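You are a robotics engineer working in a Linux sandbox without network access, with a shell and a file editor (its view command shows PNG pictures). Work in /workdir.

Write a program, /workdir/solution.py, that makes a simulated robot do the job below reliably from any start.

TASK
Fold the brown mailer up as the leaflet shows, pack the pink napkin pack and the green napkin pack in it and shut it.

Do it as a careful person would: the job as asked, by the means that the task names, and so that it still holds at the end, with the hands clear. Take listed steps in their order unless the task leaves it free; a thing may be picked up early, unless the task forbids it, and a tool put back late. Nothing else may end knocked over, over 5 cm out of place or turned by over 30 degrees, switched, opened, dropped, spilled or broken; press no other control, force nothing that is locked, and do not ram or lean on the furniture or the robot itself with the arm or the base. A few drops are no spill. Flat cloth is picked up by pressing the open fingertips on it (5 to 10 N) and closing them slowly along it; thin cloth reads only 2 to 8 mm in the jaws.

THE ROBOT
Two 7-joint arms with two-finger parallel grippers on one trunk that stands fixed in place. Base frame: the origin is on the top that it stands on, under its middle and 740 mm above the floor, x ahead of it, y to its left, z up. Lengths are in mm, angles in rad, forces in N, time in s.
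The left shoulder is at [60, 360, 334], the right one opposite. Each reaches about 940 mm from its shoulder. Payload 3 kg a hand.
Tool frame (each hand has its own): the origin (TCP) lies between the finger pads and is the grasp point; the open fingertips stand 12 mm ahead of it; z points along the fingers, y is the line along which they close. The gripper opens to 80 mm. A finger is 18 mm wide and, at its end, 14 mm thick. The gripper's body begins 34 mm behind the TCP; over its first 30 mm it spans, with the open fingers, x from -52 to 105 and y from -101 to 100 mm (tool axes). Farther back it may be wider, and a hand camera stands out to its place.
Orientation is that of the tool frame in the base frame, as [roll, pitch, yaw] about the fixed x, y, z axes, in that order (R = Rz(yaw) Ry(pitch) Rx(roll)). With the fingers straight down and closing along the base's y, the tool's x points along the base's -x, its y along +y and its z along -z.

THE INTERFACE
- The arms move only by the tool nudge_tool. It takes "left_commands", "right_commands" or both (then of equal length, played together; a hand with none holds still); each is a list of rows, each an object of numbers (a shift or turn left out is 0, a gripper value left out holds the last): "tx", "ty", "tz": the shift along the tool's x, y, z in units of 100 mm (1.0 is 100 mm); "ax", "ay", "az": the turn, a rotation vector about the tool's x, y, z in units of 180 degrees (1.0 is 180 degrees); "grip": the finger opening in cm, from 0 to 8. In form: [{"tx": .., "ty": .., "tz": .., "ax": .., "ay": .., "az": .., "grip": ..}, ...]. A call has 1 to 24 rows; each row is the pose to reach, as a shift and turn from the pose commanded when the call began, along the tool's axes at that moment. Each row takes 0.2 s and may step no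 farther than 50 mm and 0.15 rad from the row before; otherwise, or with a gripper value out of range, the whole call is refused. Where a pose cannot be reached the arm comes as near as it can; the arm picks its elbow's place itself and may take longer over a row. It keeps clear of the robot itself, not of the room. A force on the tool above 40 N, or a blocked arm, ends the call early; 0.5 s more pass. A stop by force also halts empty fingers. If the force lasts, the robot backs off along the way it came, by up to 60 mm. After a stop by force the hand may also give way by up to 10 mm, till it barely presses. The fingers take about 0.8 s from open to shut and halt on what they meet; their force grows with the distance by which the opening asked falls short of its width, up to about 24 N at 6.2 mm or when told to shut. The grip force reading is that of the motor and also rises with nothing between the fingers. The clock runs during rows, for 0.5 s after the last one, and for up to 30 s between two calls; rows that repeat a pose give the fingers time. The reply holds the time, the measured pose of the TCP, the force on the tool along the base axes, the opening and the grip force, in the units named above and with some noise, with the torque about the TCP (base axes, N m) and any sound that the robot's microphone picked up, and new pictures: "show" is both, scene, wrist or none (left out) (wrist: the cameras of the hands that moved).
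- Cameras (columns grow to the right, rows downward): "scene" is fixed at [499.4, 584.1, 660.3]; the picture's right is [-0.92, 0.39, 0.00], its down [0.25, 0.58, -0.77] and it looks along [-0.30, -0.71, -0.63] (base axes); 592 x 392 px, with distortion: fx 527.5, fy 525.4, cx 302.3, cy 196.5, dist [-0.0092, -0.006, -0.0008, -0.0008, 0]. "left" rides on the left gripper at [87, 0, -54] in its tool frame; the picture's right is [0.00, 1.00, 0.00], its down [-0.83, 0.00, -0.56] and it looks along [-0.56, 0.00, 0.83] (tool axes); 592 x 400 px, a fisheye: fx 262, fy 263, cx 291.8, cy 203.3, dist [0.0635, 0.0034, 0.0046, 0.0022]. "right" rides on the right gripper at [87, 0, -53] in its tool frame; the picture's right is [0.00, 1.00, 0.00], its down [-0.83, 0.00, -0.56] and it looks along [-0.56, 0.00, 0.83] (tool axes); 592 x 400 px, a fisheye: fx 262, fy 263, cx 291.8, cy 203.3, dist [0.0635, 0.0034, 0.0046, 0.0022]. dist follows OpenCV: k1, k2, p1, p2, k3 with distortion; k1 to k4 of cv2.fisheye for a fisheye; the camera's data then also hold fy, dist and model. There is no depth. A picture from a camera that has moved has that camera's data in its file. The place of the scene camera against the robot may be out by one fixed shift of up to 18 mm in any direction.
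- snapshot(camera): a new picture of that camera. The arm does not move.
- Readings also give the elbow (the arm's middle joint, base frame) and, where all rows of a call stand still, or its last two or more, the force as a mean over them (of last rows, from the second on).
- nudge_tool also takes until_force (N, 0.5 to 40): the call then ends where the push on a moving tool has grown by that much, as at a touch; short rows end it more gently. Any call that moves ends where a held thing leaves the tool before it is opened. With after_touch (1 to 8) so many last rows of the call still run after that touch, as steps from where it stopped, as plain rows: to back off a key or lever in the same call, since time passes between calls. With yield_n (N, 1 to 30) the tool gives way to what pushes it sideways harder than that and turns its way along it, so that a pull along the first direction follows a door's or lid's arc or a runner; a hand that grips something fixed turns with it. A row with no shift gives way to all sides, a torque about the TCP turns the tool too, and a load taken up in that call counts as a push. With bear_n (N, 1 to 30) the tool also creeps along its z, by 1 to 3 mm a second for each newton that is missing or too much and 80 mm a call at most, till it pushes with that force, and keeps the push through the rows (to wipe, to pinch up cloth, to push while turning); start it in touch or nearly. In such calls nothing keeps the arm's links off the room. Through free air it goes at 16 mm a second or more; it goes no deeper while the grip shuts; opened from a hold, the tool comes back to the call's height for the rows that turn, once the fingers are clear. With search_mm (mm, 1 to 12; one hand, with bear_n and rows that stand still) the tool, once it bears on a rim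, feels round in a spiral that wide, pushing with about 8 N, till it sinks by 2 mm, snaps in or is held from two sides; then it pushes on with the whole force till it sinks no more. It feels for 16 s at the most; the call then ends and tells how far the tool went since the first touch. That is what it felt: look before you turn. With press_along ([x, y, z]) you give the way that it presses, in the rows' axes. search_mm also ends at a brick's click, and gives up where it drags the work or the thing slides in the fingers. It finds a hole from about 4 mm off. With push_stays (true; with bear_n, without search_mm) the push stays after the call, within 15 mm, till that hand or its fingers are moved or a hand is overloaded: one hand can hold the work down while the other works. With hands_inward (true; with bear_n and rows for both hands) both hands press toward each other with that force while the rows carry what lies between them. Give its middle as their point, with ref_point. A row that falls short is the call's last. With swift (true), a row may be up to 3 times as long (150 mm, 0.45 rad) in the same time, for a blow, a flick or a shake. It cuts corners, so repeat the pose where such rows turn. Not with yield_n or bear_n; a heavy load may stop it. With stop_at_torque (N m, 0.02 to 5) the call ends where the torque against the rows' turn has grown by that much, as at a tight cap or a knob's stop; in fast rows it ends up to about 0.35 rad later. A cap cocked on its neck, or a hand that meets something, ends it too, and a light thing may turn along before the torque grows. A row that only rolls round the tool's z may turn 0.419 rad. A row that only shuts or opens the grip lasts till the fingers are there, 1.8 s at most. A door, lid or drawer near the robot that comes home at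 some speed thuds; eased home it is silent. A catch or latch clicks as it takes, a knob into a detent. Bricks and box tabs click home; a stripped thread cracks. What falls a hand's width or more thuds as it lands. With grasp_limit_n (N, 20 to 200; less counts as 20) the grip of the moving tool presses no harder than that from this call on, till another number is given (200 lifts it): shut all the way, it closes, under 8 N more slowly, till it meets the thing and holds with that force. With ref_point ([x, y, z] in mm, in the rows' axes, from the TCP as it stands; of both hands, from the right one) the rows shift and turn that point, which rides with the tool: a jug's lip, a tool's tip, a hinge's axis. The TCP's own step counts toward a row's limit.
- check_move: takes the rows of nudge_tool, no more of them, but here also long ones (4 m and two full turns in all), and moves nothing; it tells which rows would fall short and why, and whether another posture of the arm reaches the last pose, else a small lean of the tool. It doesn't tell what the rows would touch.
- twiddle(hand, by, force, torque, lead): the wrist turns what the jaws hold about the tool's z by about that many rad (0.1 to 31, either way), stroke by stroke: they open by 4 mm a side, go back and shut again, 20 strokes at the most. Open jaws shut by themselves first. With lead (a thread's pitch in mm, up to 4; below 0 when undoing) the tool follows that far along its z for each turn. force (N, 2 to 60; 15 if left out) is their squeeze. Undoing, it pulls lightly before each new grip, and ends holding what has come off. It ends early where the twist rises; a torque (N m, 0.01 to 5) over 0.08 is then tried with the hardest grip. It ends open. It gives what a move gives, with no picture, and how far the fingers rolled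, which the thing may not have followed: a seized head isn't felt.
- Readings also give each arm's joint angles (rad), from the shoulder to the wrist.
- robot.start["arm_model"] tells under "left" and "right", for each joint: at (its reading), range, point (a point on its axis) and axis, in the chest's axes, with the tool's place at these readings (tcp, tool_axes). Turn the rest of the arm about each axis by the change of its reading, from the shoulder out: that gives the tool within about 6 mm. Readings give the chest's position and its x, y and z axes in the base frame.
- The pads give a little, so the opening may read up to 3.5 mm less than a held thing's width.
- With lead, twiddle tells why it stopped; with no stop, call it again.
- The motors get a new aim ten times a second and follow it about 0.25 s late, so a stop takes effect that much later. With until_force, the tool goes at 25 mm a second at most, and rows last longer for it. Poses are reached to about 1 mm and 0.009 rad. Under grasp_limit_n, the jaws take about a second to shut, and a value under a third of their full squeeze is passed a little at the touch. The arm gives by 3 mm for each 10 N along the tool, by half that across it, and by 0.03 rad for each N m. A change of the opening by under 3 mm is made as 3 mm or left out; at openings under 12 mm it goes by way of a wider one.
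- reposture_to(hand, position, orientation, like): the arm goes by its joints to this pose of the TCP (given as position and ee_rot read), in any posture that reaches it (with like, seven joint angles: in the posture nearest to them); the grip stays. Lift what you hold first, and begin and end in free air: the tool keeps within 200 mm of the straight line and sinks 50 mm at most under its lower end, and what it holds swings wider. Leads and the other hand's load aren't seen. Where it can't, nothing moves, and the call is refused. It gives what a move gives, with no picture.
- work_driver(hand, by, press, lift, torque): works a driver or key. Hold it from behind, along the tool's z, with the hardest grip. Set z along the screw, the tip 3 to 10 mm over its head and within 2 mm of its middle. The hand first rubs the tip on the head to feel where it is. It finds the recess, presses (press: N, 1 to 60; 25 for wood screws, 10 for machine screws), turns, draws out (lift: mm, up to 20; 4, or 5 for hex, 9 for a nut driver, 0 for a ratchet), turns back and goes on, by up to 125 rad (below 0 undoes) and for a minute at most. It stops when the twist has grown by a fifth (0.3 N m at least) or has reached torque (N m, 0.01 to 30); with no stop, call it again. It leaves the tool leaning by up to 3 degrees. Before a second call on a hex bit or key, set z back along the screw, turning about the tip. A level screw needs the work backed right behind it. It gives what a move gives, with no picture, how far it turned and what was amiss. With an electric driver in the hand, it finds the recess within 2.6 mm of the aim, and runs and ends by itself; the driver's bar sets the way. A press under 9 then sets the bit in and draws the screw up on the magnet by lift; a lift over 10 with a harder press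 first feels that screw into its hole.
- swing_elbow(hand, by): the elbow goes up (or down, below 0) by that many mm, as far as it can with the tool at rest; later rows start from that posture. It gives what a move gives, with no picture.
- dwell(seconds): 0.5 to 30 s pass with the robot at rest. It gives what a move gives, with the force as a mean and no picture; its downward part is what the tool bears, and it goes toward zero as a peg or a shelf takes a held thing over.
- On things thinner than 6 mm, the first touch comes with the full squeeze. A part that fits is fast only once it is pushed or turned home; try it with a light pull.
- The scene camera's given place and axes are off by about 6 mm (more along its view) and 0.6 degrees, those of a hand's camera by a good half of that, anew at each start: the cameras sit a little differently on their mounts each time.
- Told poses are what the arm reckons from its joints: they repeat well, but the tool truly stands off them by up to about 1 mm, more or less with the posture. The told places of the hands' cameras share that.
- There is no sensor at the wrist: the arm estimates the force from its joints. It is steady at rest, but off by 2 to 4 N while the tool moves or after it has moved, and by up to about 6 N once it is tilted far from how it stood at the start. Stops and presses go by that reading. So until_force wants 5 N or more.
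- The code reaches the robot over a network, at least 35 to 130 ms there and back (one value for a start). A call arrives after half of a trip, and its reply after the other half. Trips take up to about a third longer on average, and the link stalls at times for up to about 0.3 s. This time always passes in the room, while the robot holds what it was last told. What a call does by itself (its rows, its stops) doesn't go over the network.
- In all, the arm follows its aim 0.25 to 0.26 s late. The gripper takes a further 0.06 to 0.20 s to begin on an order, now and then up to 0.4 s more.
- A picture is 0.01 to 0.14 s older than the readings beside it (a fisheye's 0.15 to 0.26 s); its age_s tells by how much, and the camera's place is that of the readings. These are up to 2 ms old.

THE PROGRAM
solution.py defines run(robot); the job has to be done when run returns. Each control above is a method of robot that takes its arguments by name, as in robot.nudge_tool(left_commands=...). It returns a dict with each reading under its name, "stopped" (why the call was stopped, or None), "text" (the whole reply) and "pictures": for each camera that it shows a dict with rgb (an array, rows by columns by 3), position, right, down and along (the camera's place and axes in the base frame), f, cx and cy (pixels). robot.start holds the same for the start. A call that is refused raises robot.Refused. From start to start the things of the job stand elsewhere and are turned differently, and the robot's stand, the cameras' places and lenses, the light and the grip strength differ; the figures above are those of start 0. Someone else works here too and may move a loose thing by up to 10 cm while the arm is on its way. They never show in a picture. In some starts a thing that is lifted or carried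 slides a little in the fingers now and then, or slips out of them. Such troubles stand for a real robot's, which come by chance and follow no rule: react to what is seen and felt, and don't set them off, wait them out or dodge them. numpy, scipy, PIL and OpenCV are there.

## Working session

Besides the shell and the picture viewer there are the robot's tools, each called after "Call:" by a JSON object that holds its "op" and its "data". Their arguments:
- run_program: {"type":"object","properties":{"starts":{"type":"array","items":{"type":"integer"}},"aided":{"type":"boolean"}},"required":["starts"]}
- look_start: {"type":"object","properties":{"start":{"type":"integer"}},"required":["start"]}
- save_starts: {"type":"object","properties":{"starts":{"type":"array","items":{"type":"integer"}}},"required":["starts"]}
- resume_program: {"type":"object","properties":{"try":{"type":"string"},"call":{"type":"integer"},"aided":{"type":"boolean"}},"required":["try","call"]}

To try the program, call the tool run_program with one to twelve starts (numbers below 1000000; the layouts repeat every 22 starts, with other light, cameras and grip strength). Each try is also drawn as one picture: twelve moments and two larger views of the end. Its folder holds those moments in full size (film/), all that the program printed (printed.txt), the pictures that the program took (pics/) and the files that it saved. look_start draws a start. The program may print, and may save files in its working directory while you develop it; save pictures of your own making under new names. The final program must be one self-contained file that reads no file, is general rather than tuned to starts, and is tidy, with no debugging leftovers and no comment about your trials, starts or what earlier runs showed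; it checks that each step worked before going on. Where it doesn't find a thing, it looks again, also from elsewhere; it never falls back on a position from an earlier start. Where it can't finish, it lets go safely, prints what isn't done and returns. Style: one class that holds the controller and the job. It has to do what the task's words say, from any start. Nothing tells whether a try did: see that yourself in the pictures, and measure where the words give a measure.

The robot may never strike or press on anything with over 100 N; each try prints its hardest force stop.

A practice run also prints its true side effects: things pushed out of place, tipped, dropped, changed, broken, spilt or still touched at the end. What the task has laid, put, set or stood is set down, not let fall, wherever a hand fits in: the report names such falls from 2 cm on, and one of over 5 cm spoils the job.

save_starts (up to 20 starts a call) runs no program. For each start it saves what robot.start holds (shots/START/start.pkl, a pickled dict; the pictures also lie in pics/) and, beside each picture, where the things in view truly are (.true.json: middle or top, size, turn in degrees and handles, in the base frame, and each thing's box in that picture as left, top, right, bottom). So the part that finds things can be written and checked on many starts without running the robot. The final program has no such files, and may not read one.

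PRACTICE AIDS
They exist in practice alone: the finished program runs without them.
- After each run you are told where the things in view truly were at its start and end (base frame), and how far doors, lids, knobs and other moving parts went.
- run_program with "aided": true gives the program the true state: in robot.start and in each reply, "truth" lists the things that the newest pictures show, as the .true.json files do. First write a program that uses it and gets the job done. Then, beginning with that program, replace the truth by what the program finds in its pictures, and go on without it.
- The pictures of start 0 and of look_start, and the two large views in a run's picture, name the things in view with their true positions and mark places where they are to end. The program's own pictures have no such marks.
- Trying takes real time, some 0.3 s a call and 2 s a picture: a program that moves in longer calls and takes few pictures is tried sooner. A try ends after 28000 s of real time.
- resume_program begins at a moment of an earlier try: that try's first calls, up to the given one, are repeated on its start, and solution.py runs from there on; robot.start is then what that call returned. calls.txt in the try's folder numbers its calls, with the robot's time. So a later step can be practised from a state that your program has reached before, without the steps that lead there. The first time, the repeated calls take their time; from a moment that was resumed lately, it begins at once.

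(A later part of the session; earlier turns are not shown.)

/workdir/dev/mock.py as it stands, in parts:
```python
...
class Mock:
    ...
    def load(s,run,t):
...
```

Call:
{"op": "run_program", "data": {"starts": [0,3,8,13,14,15,17,19,20,27], "aided": true}}

```text
start 0: the program ran to its end; ended at 49 s after 29 calls; force stops 0; side effects: none; picture: runs/040_start0/film.png
truly, at the start (base frame, mm): brown mailer middle [261.0, -123.0, 2.0], turned 129.0 degrees; pink napkin pack middle [261.0, -488.0, 8.0], turned -128.0 degrees; brown mailer inside top [258.0, -126.0, 3.0], turned 129.0 degrees; green napkin pack middle [152.0, 217.0, 8.0], turned -92.0 degrees; brown mailer left front ear middle [405.0, -163.0, 2.0], turned to -0.0 degrees (shut 90.0, open 0.0); brown mailer front wall middle [330.0, -68.0, 2.0], turned to 0.0 degrees (shut 90.0, open 0.0); brown mailer left wall top middle [362.0, -249.0, 2.0], turned to 0.0 degrees (shut 90.0, open 0.0); brown mailer left outer wall middle [342.0, -223.0, 2.0], turned to -0.0 degrees (shut 90.0, open 0.0); brown mailer left inner wall middle [382.0, -274.0, 2.0], turned to 0.0 degrees (shut 90.0, open 0.0); brown mailer right front ear middle [253.0, 26.0, 2.0], turned to -0.0 degrees (shut 90.0, open 0.0)
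truly, at the end (base frame, mm): brown mailer middle [261.0, -123.0, 2.0], turned 129.0 degrees; pink napkin pack middle [261.0, -488.0, 8.0], turned -128.0 degrees; brown mailer inside top [258.0, -126.0, 3.0], turned 129.0 degrees; green napkin pack middle [152.0, 217.0, 8.0], turned -92.0 degrees; brown mailer right outer wall middle [181.0, -24.0, 2.0], turned to -0.0 degrees (shut 90.0, open 0.0); brown mailer front wall middle [330.0, -68.0, 2.0], turned to 0.0 degrees (shut 90.0, open 0.0); brown mailer back wall middle [192.0, -179.0, 2.0], turned to -0.0 degrees (shut 90.0, open 0.0); brown mailer right back ear middle [118.0, -84.0, 2.0], turned to 0.0 degrees (shut 90.0, open 0.0); brown mailer right front ear middle [253.0, 26.0, 2.0], turned to -0.0 degrees (shut 90.0, open 0.0); brown mailer right wall top middle [161.0, 2.0, 2.0], turned to 0.0 degrees (shut 90.0, open 0.0); brown mailer right inner wall middle [140.0, 27.0, 2.0], turned to 0.0 degrees (shut 90.0, open 0.0); brown mailer left outer wall middle [342.0, -223.0, 2.0], turned to -0.0 degrees (shut 90.0, open 0.0); brown mailer lid middle [125.0, -233.0, 2.0], turned to -0.0 degrees (shut 90.0, open 0.0); brown mailer left back ear middle [269.0, -272.0, 2.0], turned to 0.0 degrees (shut 90.0, open 0.0); brown mailer left front ear middle [405.0, -163.0, 2.0], turned to -0.0 degrees (shut 90.0, open 0.0); brown mailer right lid wing middle [56.0, -149.0, 2.0], turned to 0.0 degrees (shut 90.0, open 0.0)
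truly, parts that move: brown mailer left front ear turns from 90 (shut) to 0 (open) degrees: -0 at the start, -0 to -0 on the way, -0 at the end; brown mailer front wall turns from 90 (shut) to 0 (open) degrees: 0 at the start, 0 to 0 on the way, 0 at the end; brown mailer left wall top turns from 90 (shut) to 0 (open) degrees: 0 at the start, 0 to 0 on the way, 0 at the end; brown mailer left outer wall turns from 90 (shut) to 0 (open) degrees: -0 at the start, -0 to -0 on the way, -0 at the end; brown mailer left inner wall turns from 90 (shut) to 0 (open) degrees: 0 at the start, 0 to 0 on the way, 0 at the end; brown mailer right front ear turns from 90 (shut) to 0 (open) degrees: -0 at the start, -0 to -0 on the way, -0 at the end; brown mailer right inner wall turns from 90 (shut) to 0 (open) degrees: 0 at the start, 0 to 0 on the way, 0 at the end; brown mailer right wall top turns from 90 (shut) to 0 (open) degrees: 0 at the start, 0 to 0 on the way, 0 at the end
t 48.4 29

start 3: the program ran to its end; ended at 49 s after 29 calls; force stops 0; side effects: none; picture: runs/040_start3/film.png
truly, at the start (base frame, mm): brown mailer middle [165.0, 172.0, 2.0], turned 96.0 degrees; pink napkin pack middle [28.0, -138.0, 8.0], turned -63.0 degrees; brown mailer inside top [161.0, 172.0, 3.0], turned 96.0 degrees; green napkin pack middle [198.0, 529.0, 8.0], turned 50.0 degrees; brown mailer left front ear middle [263.0, 61.0, 2.0], turned to -0.0 degrees (shut 90.0, open 0.0); brown mailer front wall middle [252.0, 181.0, 2.0], turned to 0.0 degrees (shut 90.0, open 0.0); brown mailer left inner wall middle [184.0, -20.0, 2.0], turned to 0.0 degrees (shut 90.0, open 0.0); brown mailer left wall top middle [181.0, 12.0, 2.0], turned to 0.0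 degrees (shut 90.0, open 0.0); brown mailer left outer wall middle [177.0, 45.0, 2.0], turned to -0.0 degrees (shut 90.0, open 0.0)
truly, at the end (base frame, mm): brown mailer middle [165.0, 172.0, 2.0], turned 96.0 degrees; pink napkin pack middle [28.0, -138.0, 8.0], turned -63.0 degrees; brown mailer inside top [161.0, 172.0, 3.0], turned 96.0 degrees; green napkin pack middle [198.0, 529.0, 8.0], turned 50.0 degrees; brown mailer left front ear middle [263.0, 61.0, 2.0], turned to -0.0 degrees (shut 90.0, open 0.0); brown mailer front wall middle [252.0, 181.0, 2.0], turned to 0.0 degrees (shut 90.0, open 0.0); brown mailer left outer wall middle [177.0, 45.0, 2.0], turned to -0.0 degrees (shut 90.0, open 0.0); brown mailer left wall top middle [181.0, 12.0, 2.0], turned to 0.0 degrees (shut 90.0, open 0.0); brown mailer left inner wall middle [184.0, -20.0, 2.0], turned to 0.0 degrees (shut 90.0, open 0.0); brown mailer left back ear middle [90.0, 43.0, 2.0], turned to 0.0 degrees (shut 90.0, open 0.0); brown mailer back wall middle [76.0, 164.0, 2.0], turned to -0.0 degrees (shut 90.0, open 0.0); brown mailer right front ear middle [239.0, 302.0, 2.0], turned to -0.0 degrees (shut 90.0, open 0.0); brown mailer right outer wall middle [152.0, 300.0, 2.0], turned to -0.0 degrees (shut 90.0, open 0.0); brown mailer left lid wing middle [0.0, 47.0, 2.0], turned to 0.0 degrees (shut 90.0, open 0.0); brown mailer right wall top middle [149.0, 332.0, 2.0], turned to 0.0 degrees (shut 90.0, open 0.0); brown mailer right back ear middle [66.0, 284.0, 2.0], turned to 0.0 degrees (shut 90.0, open 0.0)
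truly, parts that move: brown mailer left front ear turns from 90 (shut) to 0 (open) degrees: -0 at the start, -0 to -0 on the way, -0 at the end; brown mailer front wall turns from 90 (shut) to 0 (open) degrees: 0 at the start, 0 to 0 on the way, 0 at the end; brown mailer left inner wall turns from 90 (shut) to 0 (open) degrees: 0 at the start, 0 to 0 on the way, 0 at the end; brown mailer left wall top turns from 90 (shut) to 0 (open) degrees: 0 at the start, 0 to 0 on the way, 0 at the end; brown mailer left outer wall turns from 90 (shut) to 0 (open) degrees: -0 at the start, -0 to -0 on the way, -0 at the end; brown mailer right front ear turns from 90 (shut) to 0 (open) degrees: -0 at the start, -0 to -0 on the way, -0 at the end; brown mailer right outer wall turns from 90 (shut) to 0 (open) degrees: -0 at the start, -0 to -0 on the way, -0 at the end; brown mailer back wall turns from 90 (shut) to 0 (open) degrees: -0 at the start, -0 to -0 on the way, -0 at the end
t 48.4 29

start 8: the program ran to its end; ended at 51 s after 31 calls; force stops 0; side effects: none; picture: runs/040_start8/film.png
truly, at the start (base frame, mm): brown mailer middle [116.0, 182.0, 2.0], turned 69.0 degrees; pink napkin pack middle [199.0, -88.0, 8.0], turned 57.0 degrees; brown mailer inside top [112.0, 183.0, 3.0], turned 69.0 degrees; green napkin pack middle [59.0, 566.0, 8.0], turned -71.0 degrees
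truly, at the end (base frame, mm): brown mailer middle [116.0, 182.0, 2.0], turned 69.0 degrees; pink napkin pack middle [199.0, -88.0, 8.0], turned 57.0 degrees; brown mailer inside top [112.0, 183.0, 3.0], turned 69.0 degrees; green napkin pack middle [59.0, 566.0, 8.0], turned -71.0 degrees; brown mailer front wall middle [198.0, 150.0, 2.0], turned to 0.0 degrees (shut 90.0, open 0.0); brown mailer left front ear middle [154.0, 38.0, 2.0], turned to -0.0 degrees (shut 90.0, open 0.0); brown mailer right front ear middle [240.0, 264.0, 2.0], turned to -0.0 degrees (shut 90.0, open 0.0); brown mailer left outer wall middle [70.0, 62.0, 2.0], turned to -0.0 degrees (shut 90.0, open 0.0); brown mailer right outer wall middle [162.0, 301.0, 2.0], turned to -0.0 degrees (shut 90.0, open 0.0); brown mailer left wall top middle [58.0, 32.0, 2.0], turned to 0.0 degrees (shut 90.0, open 0.0); brown mailer right wall top middle [173.0, 332.0, 2.0], turned to 0.0 degrees (shut 90.0, open 0.0); brown mailer back wall middle [33.0, 214.0, 2.0], turned to -0.0 degrees (shut 90.0, open 0.0); brown mailer left inner wall middle [46.0, 2.0, 2.0], turned to 0.0 degrees (shut 90.0, open 0.0); brown mailer right inner wall middle [185.0, 362.0, 2.0], turned to 0.0 degrees (shut 90.0, open 0.0); brown mailer left back ear middle [-9.0, 100.0, 2.0], turned to 0.0 degrees (shut 90.0, open 0.0)
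truly, parts that move: brown mailer front wall turns from 90 (shut) to 0 (open) degrees: 0 at the start, 0 to 0 on the way, 0 at the end; brown mailer right front ear turns from 90 (shut) to 0 (open) degrees: -0 at the start, -0 to -0 on the way, -0 at the end; brown mailer left front ear turns from 90 (shut) to 0 (open) degrees: -0 at the start, -0 to -0 on the way, -0 at the end; brown mailer right outer wall turns from 90 (shut) to 0 (open) degrees: -0 at the start, -0 to -0 on the way, -0 at the end; brown mailer right wall top turns from 90 (shut) to 0 (open) degrees: 0 at the start, 0 to 0 on the way, 0 at the end; brown mailer left outer wall turns from 90 (shut) to 0 (open) degrees: -0 at the start, -0 to -0 on the way, -0 at the end; brown mailer left wall top turns from 90 (shut) to 0 (open) degrees: 0 at the start, 0 to 0 on the way, 0 at the end; brown mailer left inner wall turns from 90 (shut) to 0 (open) degrees: 0 at the start, 0 to 0 on the way, 0 at the end
t 51.0 31

start 13: the program ran to its end; ended at 46 s after 28 calls; force stops 0; side effects: none; picture: runs/040_start13/film.png
truly, at the start (base frame, mm): brown mailer middle [255.0, 24.0, 2.0], turned 69.0 degrees; pink napkin pack middle [242.0, -340.0, 8.0], turned 165.0 degrees; brown mailer inside top [251.0, 25.0, 3.0], turned 69.0 degrees; green napkin pack middle [218.0, 317.0, 8.0], turned -127.0 degrees; brown mailer right front ear middle [380.0, 105.0, 2.0], turned to -0.0 degrees (shut 90.0, open 0.0); brown mailer right inner wall middle [325.0, 204.0, 2.0], turned to 0.0 degrees (shut 90.0, open 0.0); brown mailer right wall top middle [313.0, 174.0, 2.0], turned to 0.0 degrees (shut 90.0, open 0.0); brown mailer right outer wall middle [301.0, 143.0, 2.0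], turned to -0.0 degrees (shut 90.0, open 0.0); brown mailer left front ear middle [292.0, -121.0, 2.0], turned to -0.0 degrees (shut 90.0, open 0.0); brown mailer front wall middle [337.0, -8.0, 2.0], turned to 0.0 degrees (shut 90.0, open 0.0); brown mailer right back ear middle [217.0, 168.0, 2.0], turned to 0.0 degrees (shut 90.0, open 0.0)
truly, at the end (base frame, mm): brown mailer middle [255.0, 24.0, 2.0], turned 69.0 degrees; pink napkin pack middle [242.0, -340.0, 8.0], turned 165.0 degrees; brown mailer inside top [251.0, 25.0, 3.0], turned 69.0 degrees; green napkin pack middle [218.0, 317.0, 8.0], turned -127.0 degrees; brown mailer back wall middle [172.0, 56.0, 2.0], turned to -0.0 degrees (shut 90.0, open 0.0); brown mailer front wall middle [337.0, -8.0, 2.0], turned to 0.0 degrees (shut 90.0, open 0.0); brown mailer right outer wall middle [301.0, 143.0, 2.0], turned to -0.0 degrees (shut 90.0, open 0.0); brown mailer right back ear middle [217.0, 168.0, 2.0], turned to 0.0 degrees (shut 90.0, open 0.0); brown mailer left outer wall middle [208.0, -96.0, 2.0], turned to -0.0 degrees (shut 90.0, open 0.0); brown mailer left back ear middle [130.0, -58.0, 2.0], turned to 0.0 degrees (shut 90.0, open 0.0); brown mailer lid middle [91.0, 87.0, 2.0], turned to -0.0 degrees (shut 90.0, open 0.0); brown mailer right wall top middle [313.0, 174.0, 2.0], turned to 0.0 degrees (shut 90.0, open 0.0); brown mailer right front ear middle [380.0, 105.0, 2.0], turned to -0.0 degrees (shut 90.0, open 0.0); brown mailer left wall top middle [196.0, -126.0, 2.0], turned to 0.0 degrees (shut 90.0, open 0.0); brown mailer left front ear middle [292.0, -121.0, 2.0], turned to -0.0 degrees (shut 90.0, open 0.0); brown mailer right lid wing middle [129.0, 189.0, 2.0], turned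 to 0.0 degrees (shut 90.0, open 0.0)
truly, parts that move: brown mailer right front ear turns from 90 (shut) to 0 (open) degrees: -0 at the start, -0 to -0 on the way, -0 at the end; brown mailer right inner wall turns from 90 (shut) to 0 (open) degrees: 0 at the start, 0 to 0 on the way, 0 at the end; brown mailer right wall top turns from 90 (shut) to 0 (open) degrees: 0 at the start, 0 to 0 on the way, 0 at the end; brown mailer right outer wall turns from 90 (shut) to 0 (open) degrees: -0 at the start, -0 to -0 on the way, -0 at the end; brown mailer left front ear turns from 90 (shut) to 0 (open) degrees: -0 at the start, -0 to -0 on the way, -0 at the end; brown mailer front wall turns from 90 (shut) to 0 (open) degrees: 0 at the start, 0 to 0 on the way, 0 at the end; brown mailer right back ear turns from 90 (shut) to 0 (open) degrees: 0 at the start, 0 to 0 on the way, 0 at the end; brown mailer back wall turns from 90 (shut) to 0 (open) degrees: -0 at the start, -0 to -0 on the way, -0 at the end
t 46.0 28

start 14: the program ran to its end; ended at 47 s after 28 calls; force stops 0; side effects: none; picture: runs/040_start14/film.png
truly, at the start (base frame, mm): brown mailer middle [145.0, -165.0, 2.0], turned 109.0 degrees; pink napkin pack middle [186.0, -568.0, 8.0], turned 120.0 degrees; brown mailer inside top [141.0, -166.0, 3.0], turned 109.0 degrees; green napkin pack middle [168.0, 175.0, 8.0], turned -144.0 degrees
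truly, at the end (base frame, mm): brown mailer middle [145.0, -165.0, 2.0], turned 109.0 degrees; pink napkin pack middle [186.0, -568.0, 8.0], turned 120.0 degrees; brown mailer inside top [141.0, -166.0, 3.0], turned 109.0 degrees; green napkin pack middle [168.0, 175.0, 8.0], turned -144.0 degrees; brown mailer front wall middle [228.0, -136.0, 2.0], turned to 0.0 degrees (shut 90.0, open 0.0); brown mailer right front ear middle [188.0, -22.0, 2.0], turned to -0.0 degrees (shut 90.0, open 0.0); brown mailer right outer wall middle [103.0, -44.0, 2.0], turned to -0.0 degrees (shut 90.0, open 0.0); brown mailer left front ear middle [267.0, -251.0, 2.0], turned to -0.0 degrees (shut 90.0, open 0.0); brown mailer right wall top middle [92.0, -13.0, 2.0], turned to 0.0 degrees (shut 90.0, open 0.0); brown mailer left outer wall middle [187.0, -286.0, 2.0], turned to -0.0 degrees (shut 90.0, open 0.0); brown mailer right inner wall middle [82.0, 18.0, 2.0], turned to 0.0 degrees (shut 90.0, open 0.0); brown mailer back wall middle [61.0, -194.0, 2.0], turned to -0.0 degrees (shut 90.0, open 0.0); brown mailer right back ear middle [23.0, -79.0, 2.0], turned to 0.0 degrees (shut 90.0, open 0.0); brown mailer left wall top middle [198.0, -317.0, 2.0], turned to 0.0 degrees (shut 90.0, open 0.0); brown mailer left back ear middle [102.0, -308.0, 2.0], turned to 0.0 degrees (shut 90.0, open 0.0); brown mailer left inner wall middle [208.0, -347.0, 2.0], turned to 0.0 degrees (shut 90.0, open 0.0)
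truly, parts that move: brown mailer right front ear turns from 90 (shut) to 0 (open) degrees: -0 at the start, -0 to -0 on the way, -0 at the end; brown mailer front wall turns from 90 (shut) to 0 (open) degrees: 0 at the start, 0 to 0 on the way, 0 at the end; brown mailer left front ear turns from 90 (shut) to 0 (open) degrees: -0 at the start, -0 to -0 on the way, -0 at the end; brown mailer left outer wall turns from 90 (shut) to 0 (open) degrees: -0 at the start, -0 to -0 on the way, -0 at the end; brown mailer left wall top turns from 90 (shut) to 0 (open) degrees: 0 at the start, 0 to 0 on the way, 0 at the end; brown mailer right outer wall turns from 90 (shut) to 0 (open) degrees: -0 at the start, -0 to -0 on the way, -0 at the end; brown mailer left inner wall turns from 90 (shut) to 0 (open) degrees: 0 at the start, 0 to 0 on the way, 0 at the end; brown mailer right wall top turns from 90 (shut) to 0 (open) degrees: 0 at the start, 0 to 0 on the way, 0 at the end
t 47.3 28

start 15: the program ran to its end; ended at 53 s after 30 calls; force stops 0; side effects: none; picture: runs/040_start15/film.png
truly, at the start (base frame, mm): brown mailer middle [204.0, -94.0, 2.0], turned 91.0 degrees; pink napkin pack middle [328.0, -456.0, 8.0], turned 131.0 degrees; brown mailer inside top [200.0, -94.0, 3.0], turned 91.0 degrees; green napkin pack middle [139.0, 217.0, 8.0], turned 58.0 degrees; brown mailer right front ear middle [289.0, 28.0, 2.0], turned to -0.0 degrees (shut 90.0, open 0.0); brown mailer front wall middle [292.0, -93.0, 2.0], turned to 0.0 degrees (shut 90.0, open 0.0); brown mailer left inner wall middle [207.0, -287.0, 2.0], turned to 0.0 degrees (shut 90.0, open 0.0); brown mailer left front ear middle [293.0, -214.0, 2.0], turned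 to -0.0 degrees (shut 90.0, open 0.0); brown mailer left wall top middle [207.0, -255.0, 2.0], turned to 0.0 degrees (shut 90.0, open 0.0); brown mailer left outer wall middle [206.0, -222.0, 2.0], turned to -0.0 degrees (shut 90.0, open 0.0); brown mailer right outer wall middle [202.0, 34.0, 2.0], turned to -0.0 degrees (shut 90.0, open 0.0)
truly, at the end (base frame, mm): brown mailer middle [204.0, -94.0, 2.0], turned 91.0 degrees; pink napkin pack middle [328.0, -456.0, 8.0], turned 131.0 degrees; brown mailer inside top [200.0, -94.0, 3.0], turned 91.0 degrees; green napkin pack middle [139.0, 217.0, 8.0], turned 58.0 degrees; brown mailer front wall middle [292.0, -93.0, 2.0], turned to 0.0 degrees (shut 90.0, open 0.0); brown mailer right outer wall middle [202.0, 34.0, 2.0], turned to -0.0 degrees (shut 90.0, open 0.0); brown mailer right front ear middle [289.0, 28.0, 2.0], turned to -0.0 degrees (shut 90.0, open 0.0); brown mailer right wall top middle [201.0, 67.0, 2.0], turned to 0.0 degrees (shut 90.0, open 0.0); brown mailer back wall middle [115.0, -96.0, 2.0], turned to -0.0 degrees (shut 90.0, open 0.0); brown mailer right back ear middle [115.0, 25.0, 2.0], turned to 0.0 degrees (shut 90.0, open 0.0); brown mailer right inner wall middle [201.0, 99.0, 2.0], turned to 0.0 degrees (shut 90.0, open 0.0); brown mailer left outer wall middle [206.0, -222.0, 2.0], turned to -0.0 degrees (shut 90.0, open 0.0); brown mailer left front ear middle [293.0, -214.0, 2.0], turned to -0.0 degrees (shut 90.0, open 0.0); brown mailer left back ear middle [119.0, -217.0, 2.0], turned to 0.0 degrees (shut 90.0, open 0.0); brown mailer lid middle [29.0, -97.0, 2.0], turned to -0.0 degrees (shut 90.0, open 0.0); brown mailer left wall top middle [207.0, -255.0, 2.0],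 turned to 0.0 degrees (shut 90.0, open 0.0)
truly, parts that move: brown mailer right front ear turns from 90 (shut) to 0 (open) degrees: -0 at the start, -0 to -0 on the way, -0 at the end; brown mailer front wall turns from 90 (shut) to 0 (open) degrees: 0 at the start, 0 to 0 on the way, 0 at the end; brown mailer left inner wall turns from 90 (shut) to 0 (open) degrees: 0 at the start, 0 to 0 on the way, 0 at the end; brown mailer left front ear turns from 90 (shut) to 0 (open) degrees: -0 at the start, -0 to -0 on the way, -0 at the end; brown mailer left wall top turns from 90 (shut) to 0 (open) degrees: 0 at the start, 0 to 0 on the way, 0 at the end; brown mailer left outer wall turns from 90 (shut) to 0 (open) degrees: -0 at the start, -0 to -0 on the way, -0 at the end; brown mailer right outer wall turns from 90 (shut) to 0 (open) degrees: -0 at the start, -0 to -0 on the way, -0 at the end; brown mailer right inner wall turns from 90 (shut) to 0 (open) degrees: 0 at the start, 0 to 0 on the way, 0 at the end
t 52.4 30

start 17: the program ran to its end; ended at 46 s after 28 calls; force stops 0; side effects: none; picture: runs/040_start17/film.png
truly, at the start (base frame, mm): brown mailer middle [320.0, 0.0, 2.0], turned 58.0 degrees; pink napkin pack middle [292.0, -387.0, 8.0], turned -48.0 degrees; brown mailer inside top [317.0, 2.0, 3.0], turned 58.0 degrees; green napkin pack middle [293.0, 370.0, 8.0], turned 172.0 degrees; brown mailer right inner wall middle [421.0, 164.0, 2.0], turned to 0.0 degrees (shut 90.0, open 0.0); brown mailer right wall top middle [404.0, 137.0, 2.0], turned to 0.0 degrees (shut 90.0, open 0.0); brown mailer right outer wall middle [387.0, 109.0, 2.0], turned to -0.0 degrees (shut 90.0, open 0.0); brown mailer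 right front ear middle [458.0, 57.0, 2.0], turned to -0.0 degrees (shut 90.0, open 0.0); brown mailer right back ear middle [309.0, 149.0, 2.0], turned to 0.0 degrees (shut 90.0, open 0.0); brown mailer left front ear middle [331.0, -149.0, 2.0], turned to -0.0 degrees (shut 90.0, open 0.0); brown mailer front wall middle [395.0, -46.0, 2.0], turned to 0.0 degrees (shut 90.0, open 0.0); brown mailer right lid wing middle [226.0, 185.0, 2.0], turned to 0.0 degrees (shut 90.0, open 0.0); brown mailer back wall middle [244.0, 46.0, 2.0], turned to -0.0 degrees (shut 90.0, open 0.0)
truly, at the end (base frame, mm): brown mailer middle [320.0, 0.0, 2.0], turned 58.0 degrees; pink napkin pack middle [292.0, -387.0, 8.0], turned -48.0 degrees; brown mailer inside top [317.0, 2.0, 3.0], turned 58.0 degrees; green napkin pack middle [293.0, 370.0, 8.0], turned 172.0 degrees; brown mailer back wall middle [244.0, 46.0, 2.0], turned to -0.0 degrees (shut 90.0, open 0.0); brown mailer right back ear middle [309.0, 149.0, 2.0], turned to 0.0 degrees (shut 90.0, open 0.0); brown mailer right outer wall middle [387.0, 109.0, 2.0], turned to -0.0 degrees (shut 90.0, open 0.0); brown mailer lid middle [171.0, 92.0, 2.0], turned to -0.0 degrees (shut 90.0, open 0.0); brown mailer front wall middle [395.0, -46.0, 2.0], turned to 0.0 degrees (shut 90.0, open 0.0); brown mailer left back ear middle [182.0, -58.0, 2.0], turned to 0.0 degrees (shut 90.0, open 0.0); brown mailer left outer wall middle [253.0, -109.0, 2.0], turned to -0.0 degrees (shut 90.0, open 0.0); brown mailer right wall top middle [404.0, 137.0, 2.0], turned to 0.0 degrees (shut 90.0, open 0.0); brown mailer right lid wing middle [226.0, 185.0, 2.0], turned to 0.0 degrees (shut 90.0, open 0.0); brown mailer right front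 ear middle [458.0, 57.0, 2.0], turned to -0.0 degrees (shut 90.0, open 0.0); brown mailer left wall top middle [236.0, -137.0, 2.0], turned to 0.0 degrees (shut 90.0, open 0.0); brown mailer left lid wing middle [113.0, -1.0, 2.0], turned to 0.0 degrees (shut 90.0, open 0.0)
truly, parts that move: brown mailer right inner wall turns from 90 (shut) to 0 (open) degrees: 0 at the start, 0 to 0 on the way, 0 at the end; brown mailer right wall top turns from 90 (shut) to 0 (open) degrees: 0 at the start, 0 to 0 on the way, 0 at the end; brown mailer right outer wall turns from 90 (shut) to 0 (open) degrees: -0 at the start, -0 to -0 on the way, -0 at the end; brown mailer right front ear turns from 90 (shut) to 0 (open) degrees: -0 at the start, -0 to -0 on the way, -0 at the end; brown mailer right back ear turns from 90 (shut) to 0 (open) degrees: 0 at the start, 0 to 0 on the way, 0 at the end; brown mailer left front ear turns from 90 (shut) to 0 (open) degrees: -0 at the start, -0 to -0 on the way, -0 at the end; brown mailer front wall turns from 90 (shut) to 0 (open) degrees: 0 at the start, 0 to 0 on the way, 0 at the end; brown mailer right lid wing turns from 90 (shut) to 0 (open) degrees: 0 at the start, 0 to 0 on the way, 0 at the end
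t 45.4 28

start 19: the program ran to its end; ended at 49 s after 28 calls; force stops 0; side effects: none; picture: runs/040_start19/film.png
truly, at the start (base frame, mm): brown mailer middle [14.0, 196.0, 2.0], turned -96.0 degrees; pink napkin pack middle [77.0, 591.0, 8.0], turned 104.0 degrees; brown mailer inside top [18.0, 196.0, 3.0], turned -96.0 degrees; green napkin pack middle [101.0, -89.0, 8.0], turned 155.0 degrees; mailer leaflet middle [460.0, 88.0, 133.0], turned -92.0 degrees; brown mailer tuck flap middle [271.0, 168.0, 2.0], turned to -0.0 degrees (shut 90.0, open 0.0); brown mailer right lid wing middle [178.0, 69.0, 2.0], turned to 0.0 degrees (shut 90.0, open 0.0); brown mailer lid middle [188.0, 177.0, 2.0], turned to -0.0 degrees (shut 90.0, open 0.0); brown mailer left lid wing middle [201.0, 285.0, 2.0], turned to 0.0 degrees (shut 90.0, open 0.0)
truly, at the end (base frame, mm): brown mailer middle [14.0, 196.0, 2.0], turned -96.0 degrees; pink napkin pack middle [77.0, 591.0, 8.0], turned 104.0 degrees; brown mailer inside top [18.0, 196.0, 3.0], turned -96.0 degrees; green napkin pack middle [101.0, -89.0, 8.0], turned 155.0 degrees; mailer leaflet middle [460.0, 88.0, 133.0], turned -92.0 degrees; wooden rail middle [100.0, -825.0, 8.0], turned 0.0 degrees; brown mailer tuck flap middle [271.0, 168.0, 2.0], turned to -0.0 degrees (shut 90.0, open 0.0); brown mailer lid middle [188.0, 177.0, 2.0], turned to -0.0 degrees (shut 90.0, open 0.0); brown mailer right lid wing middle [178.0, 69.0, 2.0], turned to 0.0 degrees (shut 90.0, open 0.0); wooden rail middle [100.0, -880.0, 8.0], turned 0.0 degrees; brown mailer back wall middle [102.0, 187.0, 2.0], turned to -0.0 degrees (shut 90.0, open 0.0); brown mailer right back ear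 middle [88.0, 67.0, 2.0], turned to 0.0 degrees (shut 90.0, open 0.0); brown mailer left lid wing middle [201.0, 285.0, 2.0], turned to 0.0 degrees (shut 90.0, open 0.0); wooden rail middle [100.0, -935.0, 8.0], turned 0.0 degrees; brown mailer left back ear middle [114.0, 307.0, 2.0], turned to 0.0 degrees (shut 90.0, open 0.0); brown mailer right outer wall middle [0.0, 69.0, 2.0], turned to -0.0 degrees (shut 90.0, open 0.0)
truly, parts that move: brown mailer tuck flap turns from 90 (shut) to 0 (open) degrees: -0 at the start, -0 to -0 on the way, -0 at the end; brown mailer right lid wing turns from 90 (shut) to 0 (open) degrees: 0 at the start, 0 to 0 on the way, 0 at the end; brown mailer lid turns from 90 (shut) to 0 (open) degrees: -0 at the start, -0 to -0 on the way, -0 at the end; brown mailer left lid wing turns from 90 (shut) to 0 (open) degrees: 0 at the start, 0 to 0 on the way, 0 at the end; brown mailer back wall turns from 90 (shut) to 0 (open) degrees: -0 at the start, -0 to -0 on the way, -0 at the end; brown mailer right back ear turns from 90 (shut) to 0 (open) degrees: 0 at the start, 0 to 0 on the way, 0 at the end; brown mailer right outer wall turns from 90 (shut) to 0 (open) degrees: -0 at the start, -0 to -0 on the way, -0 at the end; brown mailer left back ear turns from 90 (shut) to 0 (open) degrees: 0 at the start, 0 to 0 on the way, 0 at the end
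t 48.5 28

start 20: the program ran to its end; ended at 47 s after 29 calls; force stops 0; side effects: none; picture: runs/040_start20/film.png
truly, at the start (base frame, mm): brown mailer middle [57.0, -189.0, 2.0], turned -93.0 degrees; pink napkin pack middle [8.0, 134.0, 8.0], turned -28.0 degrees; brown mailer inside top [61.0, -189.0, 3.0], turned -93.0 degrees; green napkin pack middle [181.0, -534.0, 8.0], turned 34.0 degrees; mailer leaflet middle [475.0, -311.0, 133.0], turned -100.0 degrees; brown mailer tuck flap middle [315.0, -204.0, 2.0], turned to -0.0 degrees (shut 90.0, open 0.0); brown mailer left lid wing middle [240.0, -91.0, 2.0], turned to 0.0 degrees (shut 90.0, open 0.0)
truly, at the end (base frame, mm): brown mailer middle [57.0, -189.0, 2.0], turned -93.0 degrees; pink napkin pack middle [8.0, 134.0, 8.0], turned -28.0 degrees; brown mailer inside top [61.0, -189.0, 3.0], turned -93.0 degrees; green napkin pack middle [181.0, -534.0, 8.0], turned 34.0 degrees; brown mailer left lid wing middle [240.0, -91.0, 2.0], turned to 0.0 degrees (shut 90.0, open 0.0); brown mailer left back ear middle [151.0, -73.0, 2.0], turned to 0.0 degrees (shut 90.0, open 0.0); brown mailer lid middle [232.0, -199.0, 2.0], turned to -0.0 degrees (shut 90.0, open 0.0); brown mailer back wall middle [145.0, -194.0, 2.0], turned to -0.0 degrees (shut 90.0, open 0.0); brown mailer tuck flap middle [315.0, -204.0, 2.0], turned to -0.0 degrees (shut 90.0, open 0.0); brown mailer left outer wall middle [65.0, -61.0, 2.0], turned to -0.0 degrees (shut 90.0, open 0.0); brown mailer left wall top middle [67.0, -28.0, 2.0], turned to 0.0 degrees (shut 90.0, open 0.0); brown mailer left inner wall middle [69.0, 4.0, 2.0], turned to 0.0 degrees (shut 90.0, open 0.0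); brown mailer right lid wing middle [227.0, -308.0, 2.0], turned to 0.0 degrees (shut 90.0, open 0.0); mailer leaflet middle [475.0, -311.0, 133.0], turned -100.0 degrees; brown mailer right back ear middle [137.0, -315.0, 2.0], turned to 0.0 degrees (shut 90.0, open 0.0); brown mailer left front ear middle [-23.0, -63.0, 2.0], turned to -0.0 degrees (shut 90.0, open 0.0)
truly, parts that move: brown mailer tuck flap turns from 90 (shut) to 0 (open) degrees: -0 at the start, -0 to -0 on the way, -0 at the end; brown mailer left lid wing turns from 90 (shut) to 0 (open) degrees: 0 at the start, 0 to 0 on the way, 0 at the end; brown mailer lid turns from 90 (shut) to 0 (open) degrees: -0 at the start, -0 to -0 on the way, -0 at the end; brown mailer back wall turns from 90 (shut) to 0 (open) degrees: -0 at the start, -0 to -0 on the way, -0 at the end; brown mailer left back ear turns from 90 (shut) to 0 (open) degrees: 0 at the start, 0 to 0 on the way, 0 at the end; brown mailer right lid wing turns from 90 (shut) to 0 (open) degrees: 0 at the start, 0 to 0 on the way, 0 at the end; brown mailer left outer wall turns from 90 (shut) to 0 (open) degrees: -0 at the start, -0 to -0 on the way, -0 at the end; brown mailer left wall top turns from 90 (shut) to 0 (open) degrees: 0 at the start, 0 to 0 on the way, 0 at the end
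t 47.3 29

start 27: the program ran to its end; ended at 47 s after 28 calls; force stops 0; side effects: none; picture: runs/040_start27/film.png
truly, at the start (base frame, mm): brown mailer middle [220.0, 10.0, 2.0], turned 105.0 degrees; pink napkin pack middle [277.0, -331.0, 8.0], turned 103.0 degrees; brown mailer inside top [216.0, 9.0, 3.0], turned 105.0 degrees; green napkin pack middle [250.0, 300.0, 8.0], turned 82.0 degrees; brown mailer left front ear middle [335.0, -84.0, 2.0], turned to -0.0 degrees (shut 90.0, open 0.0); brown mailer left inner wall middle [270.0, -177.0, 2.0], turned to 0.0 degrees (shut 90.0, open 0.0); brown mailer left wall top middle [261.0, -145.0, 2.0], turned to 0.0 degrees (shut 90.0, open 0.0); brown mailer left outer wall middle [253.0, -114.0, 2.0], turned to -0.0 degrees (shut 90.0, open 0.0); brown mailer front wall middle [305.0, 33.0, 2.0], turned to 0.0 degrees (shut 90.0, open 0.0)
truly, at the end (base frame, mm): brown mailer middle [220.0, 10.0, 2.0], turned 105.0 degrees; pink napkin pack middle [277.0, -331.0, 8.0], turned 103.0 degrees; brown mailer inside top [216.0, 9.0, 3.0], turned 105.0 degrees; green napkin pack middle [250.0, 300.0, 8.0], turned 82.0 degrees; brown mailer front wall middle [305.0, 33.0, 2.0], turned to 0.0 degrees (shut 90.0, open 0.0); brown mailer back wall middle [134.0, -13.0, 2.0], turned to -0.0 degrees (shut 90.0, open 0.0); brown mailer left outer wall middle [253.0, -114.0, 2.0], turned to -0.0 degrees (shut 90.0, open 0.0); brown mailer right outer wall middle [187.0, 134.0, 2.0], turned to -0.0 degrees (shut 90.0, open 0.0); brown mailer left front ear middle [335.0, -84.0, 2.0], turned to -0.0 degrees (shut 90.0, open 0.0); brown mailer left back ear middle [167.0, -129.0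, 2.0], turned to 0.0 degrees (shut 90.0, open 0.0); brown mailer right front ear middle [273.0, 150.0, 2.0], turned to -0.0 degrees (shut 90.0, open 0.0); brown mailer left wall top middle [261.0, -145.0, 2.0], turned to 0.0 degrees (shut 90.0, open 0.0); brown mailer right back ear middle [105.0, 105.0, 2.0], turned to 0.0 degrees (shut 90.0, open 0.0); brown mailer right wall top middle [179.0, 166.0, 2.0], turned to 0.0 degrees (shut 90.0, open 0.0); brown mailer lid middle [50.0, -35.0, 2.0], turned to -0.0 degrees (shut 90.0, open 0.0); brown mailer left inner wall middle [270.0, -177.0, 2.0], turned to 0.0 degrees (shut 90.0, open 0.0)
truly, parts that move: brown mailer left front ear turns from 90 (shut) to 0 (open) degrees: -0 at the start, -0 to -0 on the way, -0 at the end; brown mailer left inner wall turns from 90 (shut) to 0 (open) degrees: 0 at the start, 0 to 0 on the way, 0 at the end; brown mailer left wall top turns from 90 (shut) to 0 (open) degrees: 0 at the start, 0 to 0 on the way, 0 at the end; brown mailer left outer wall turns from 90 (shut) to 0 (open) degrees: -0 at the start, -0 to -0 on the way, -0 at the end; brown mailer front wall turns from 90 (shut) to 0 (open) degrees: 0 at the start, 0 to 0 on the way, 0 at the end; brown mailer right front ear turns from 90 (shut) to 0 (open) degrees: -0 at the start, -0 to -0 on the way, -0 at the end; brown mailer right outer wall turns from 90 (shut) to 0 (open) degrees: -0 at the start, -0 to -0 on the way, -0 at the end; brown mailer right wall top turns from 90 (shut) to 0 (open) degrees: 0 at the start, 0 to 0 on the way, 0 at the end
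t 46.6 28
```

```bash
ls /workdir/runs | tail -11
```

```text
039_start18
040_start0
040_start13
040_start14
040_start15
040_start17
040_start19
040_start20
040_start27
040_start3
040_start8
```

```bash
cd /workdir/dev; python3 - <<'E'
import cv2,numpy as np,pickle
rows=[]
for s in (0,3,13,19):
    D=pickle.load(open('/workdir/runs/040_start%d/shots.pkl'%s,'rb'))
    ims=[cv2.resize(d['pic']['rgb'][:,:,::-1],(444,300),interpolation=cv2.INTER_AREA) for d in D]
    for im,d in zip(ims,D): cv2.putText(im,'%d %s %s'%(s,d['tag'],d['hand']),(4,16),0,.5,(0,255,255),1)
    rows+=[np.hstack(ims[:4]),np.hstack(ims[4:8])]
cv2.imwrite('/workdir/v/a.png',np.vstack(rows[2:]))
E
```

```text
(no output)
```

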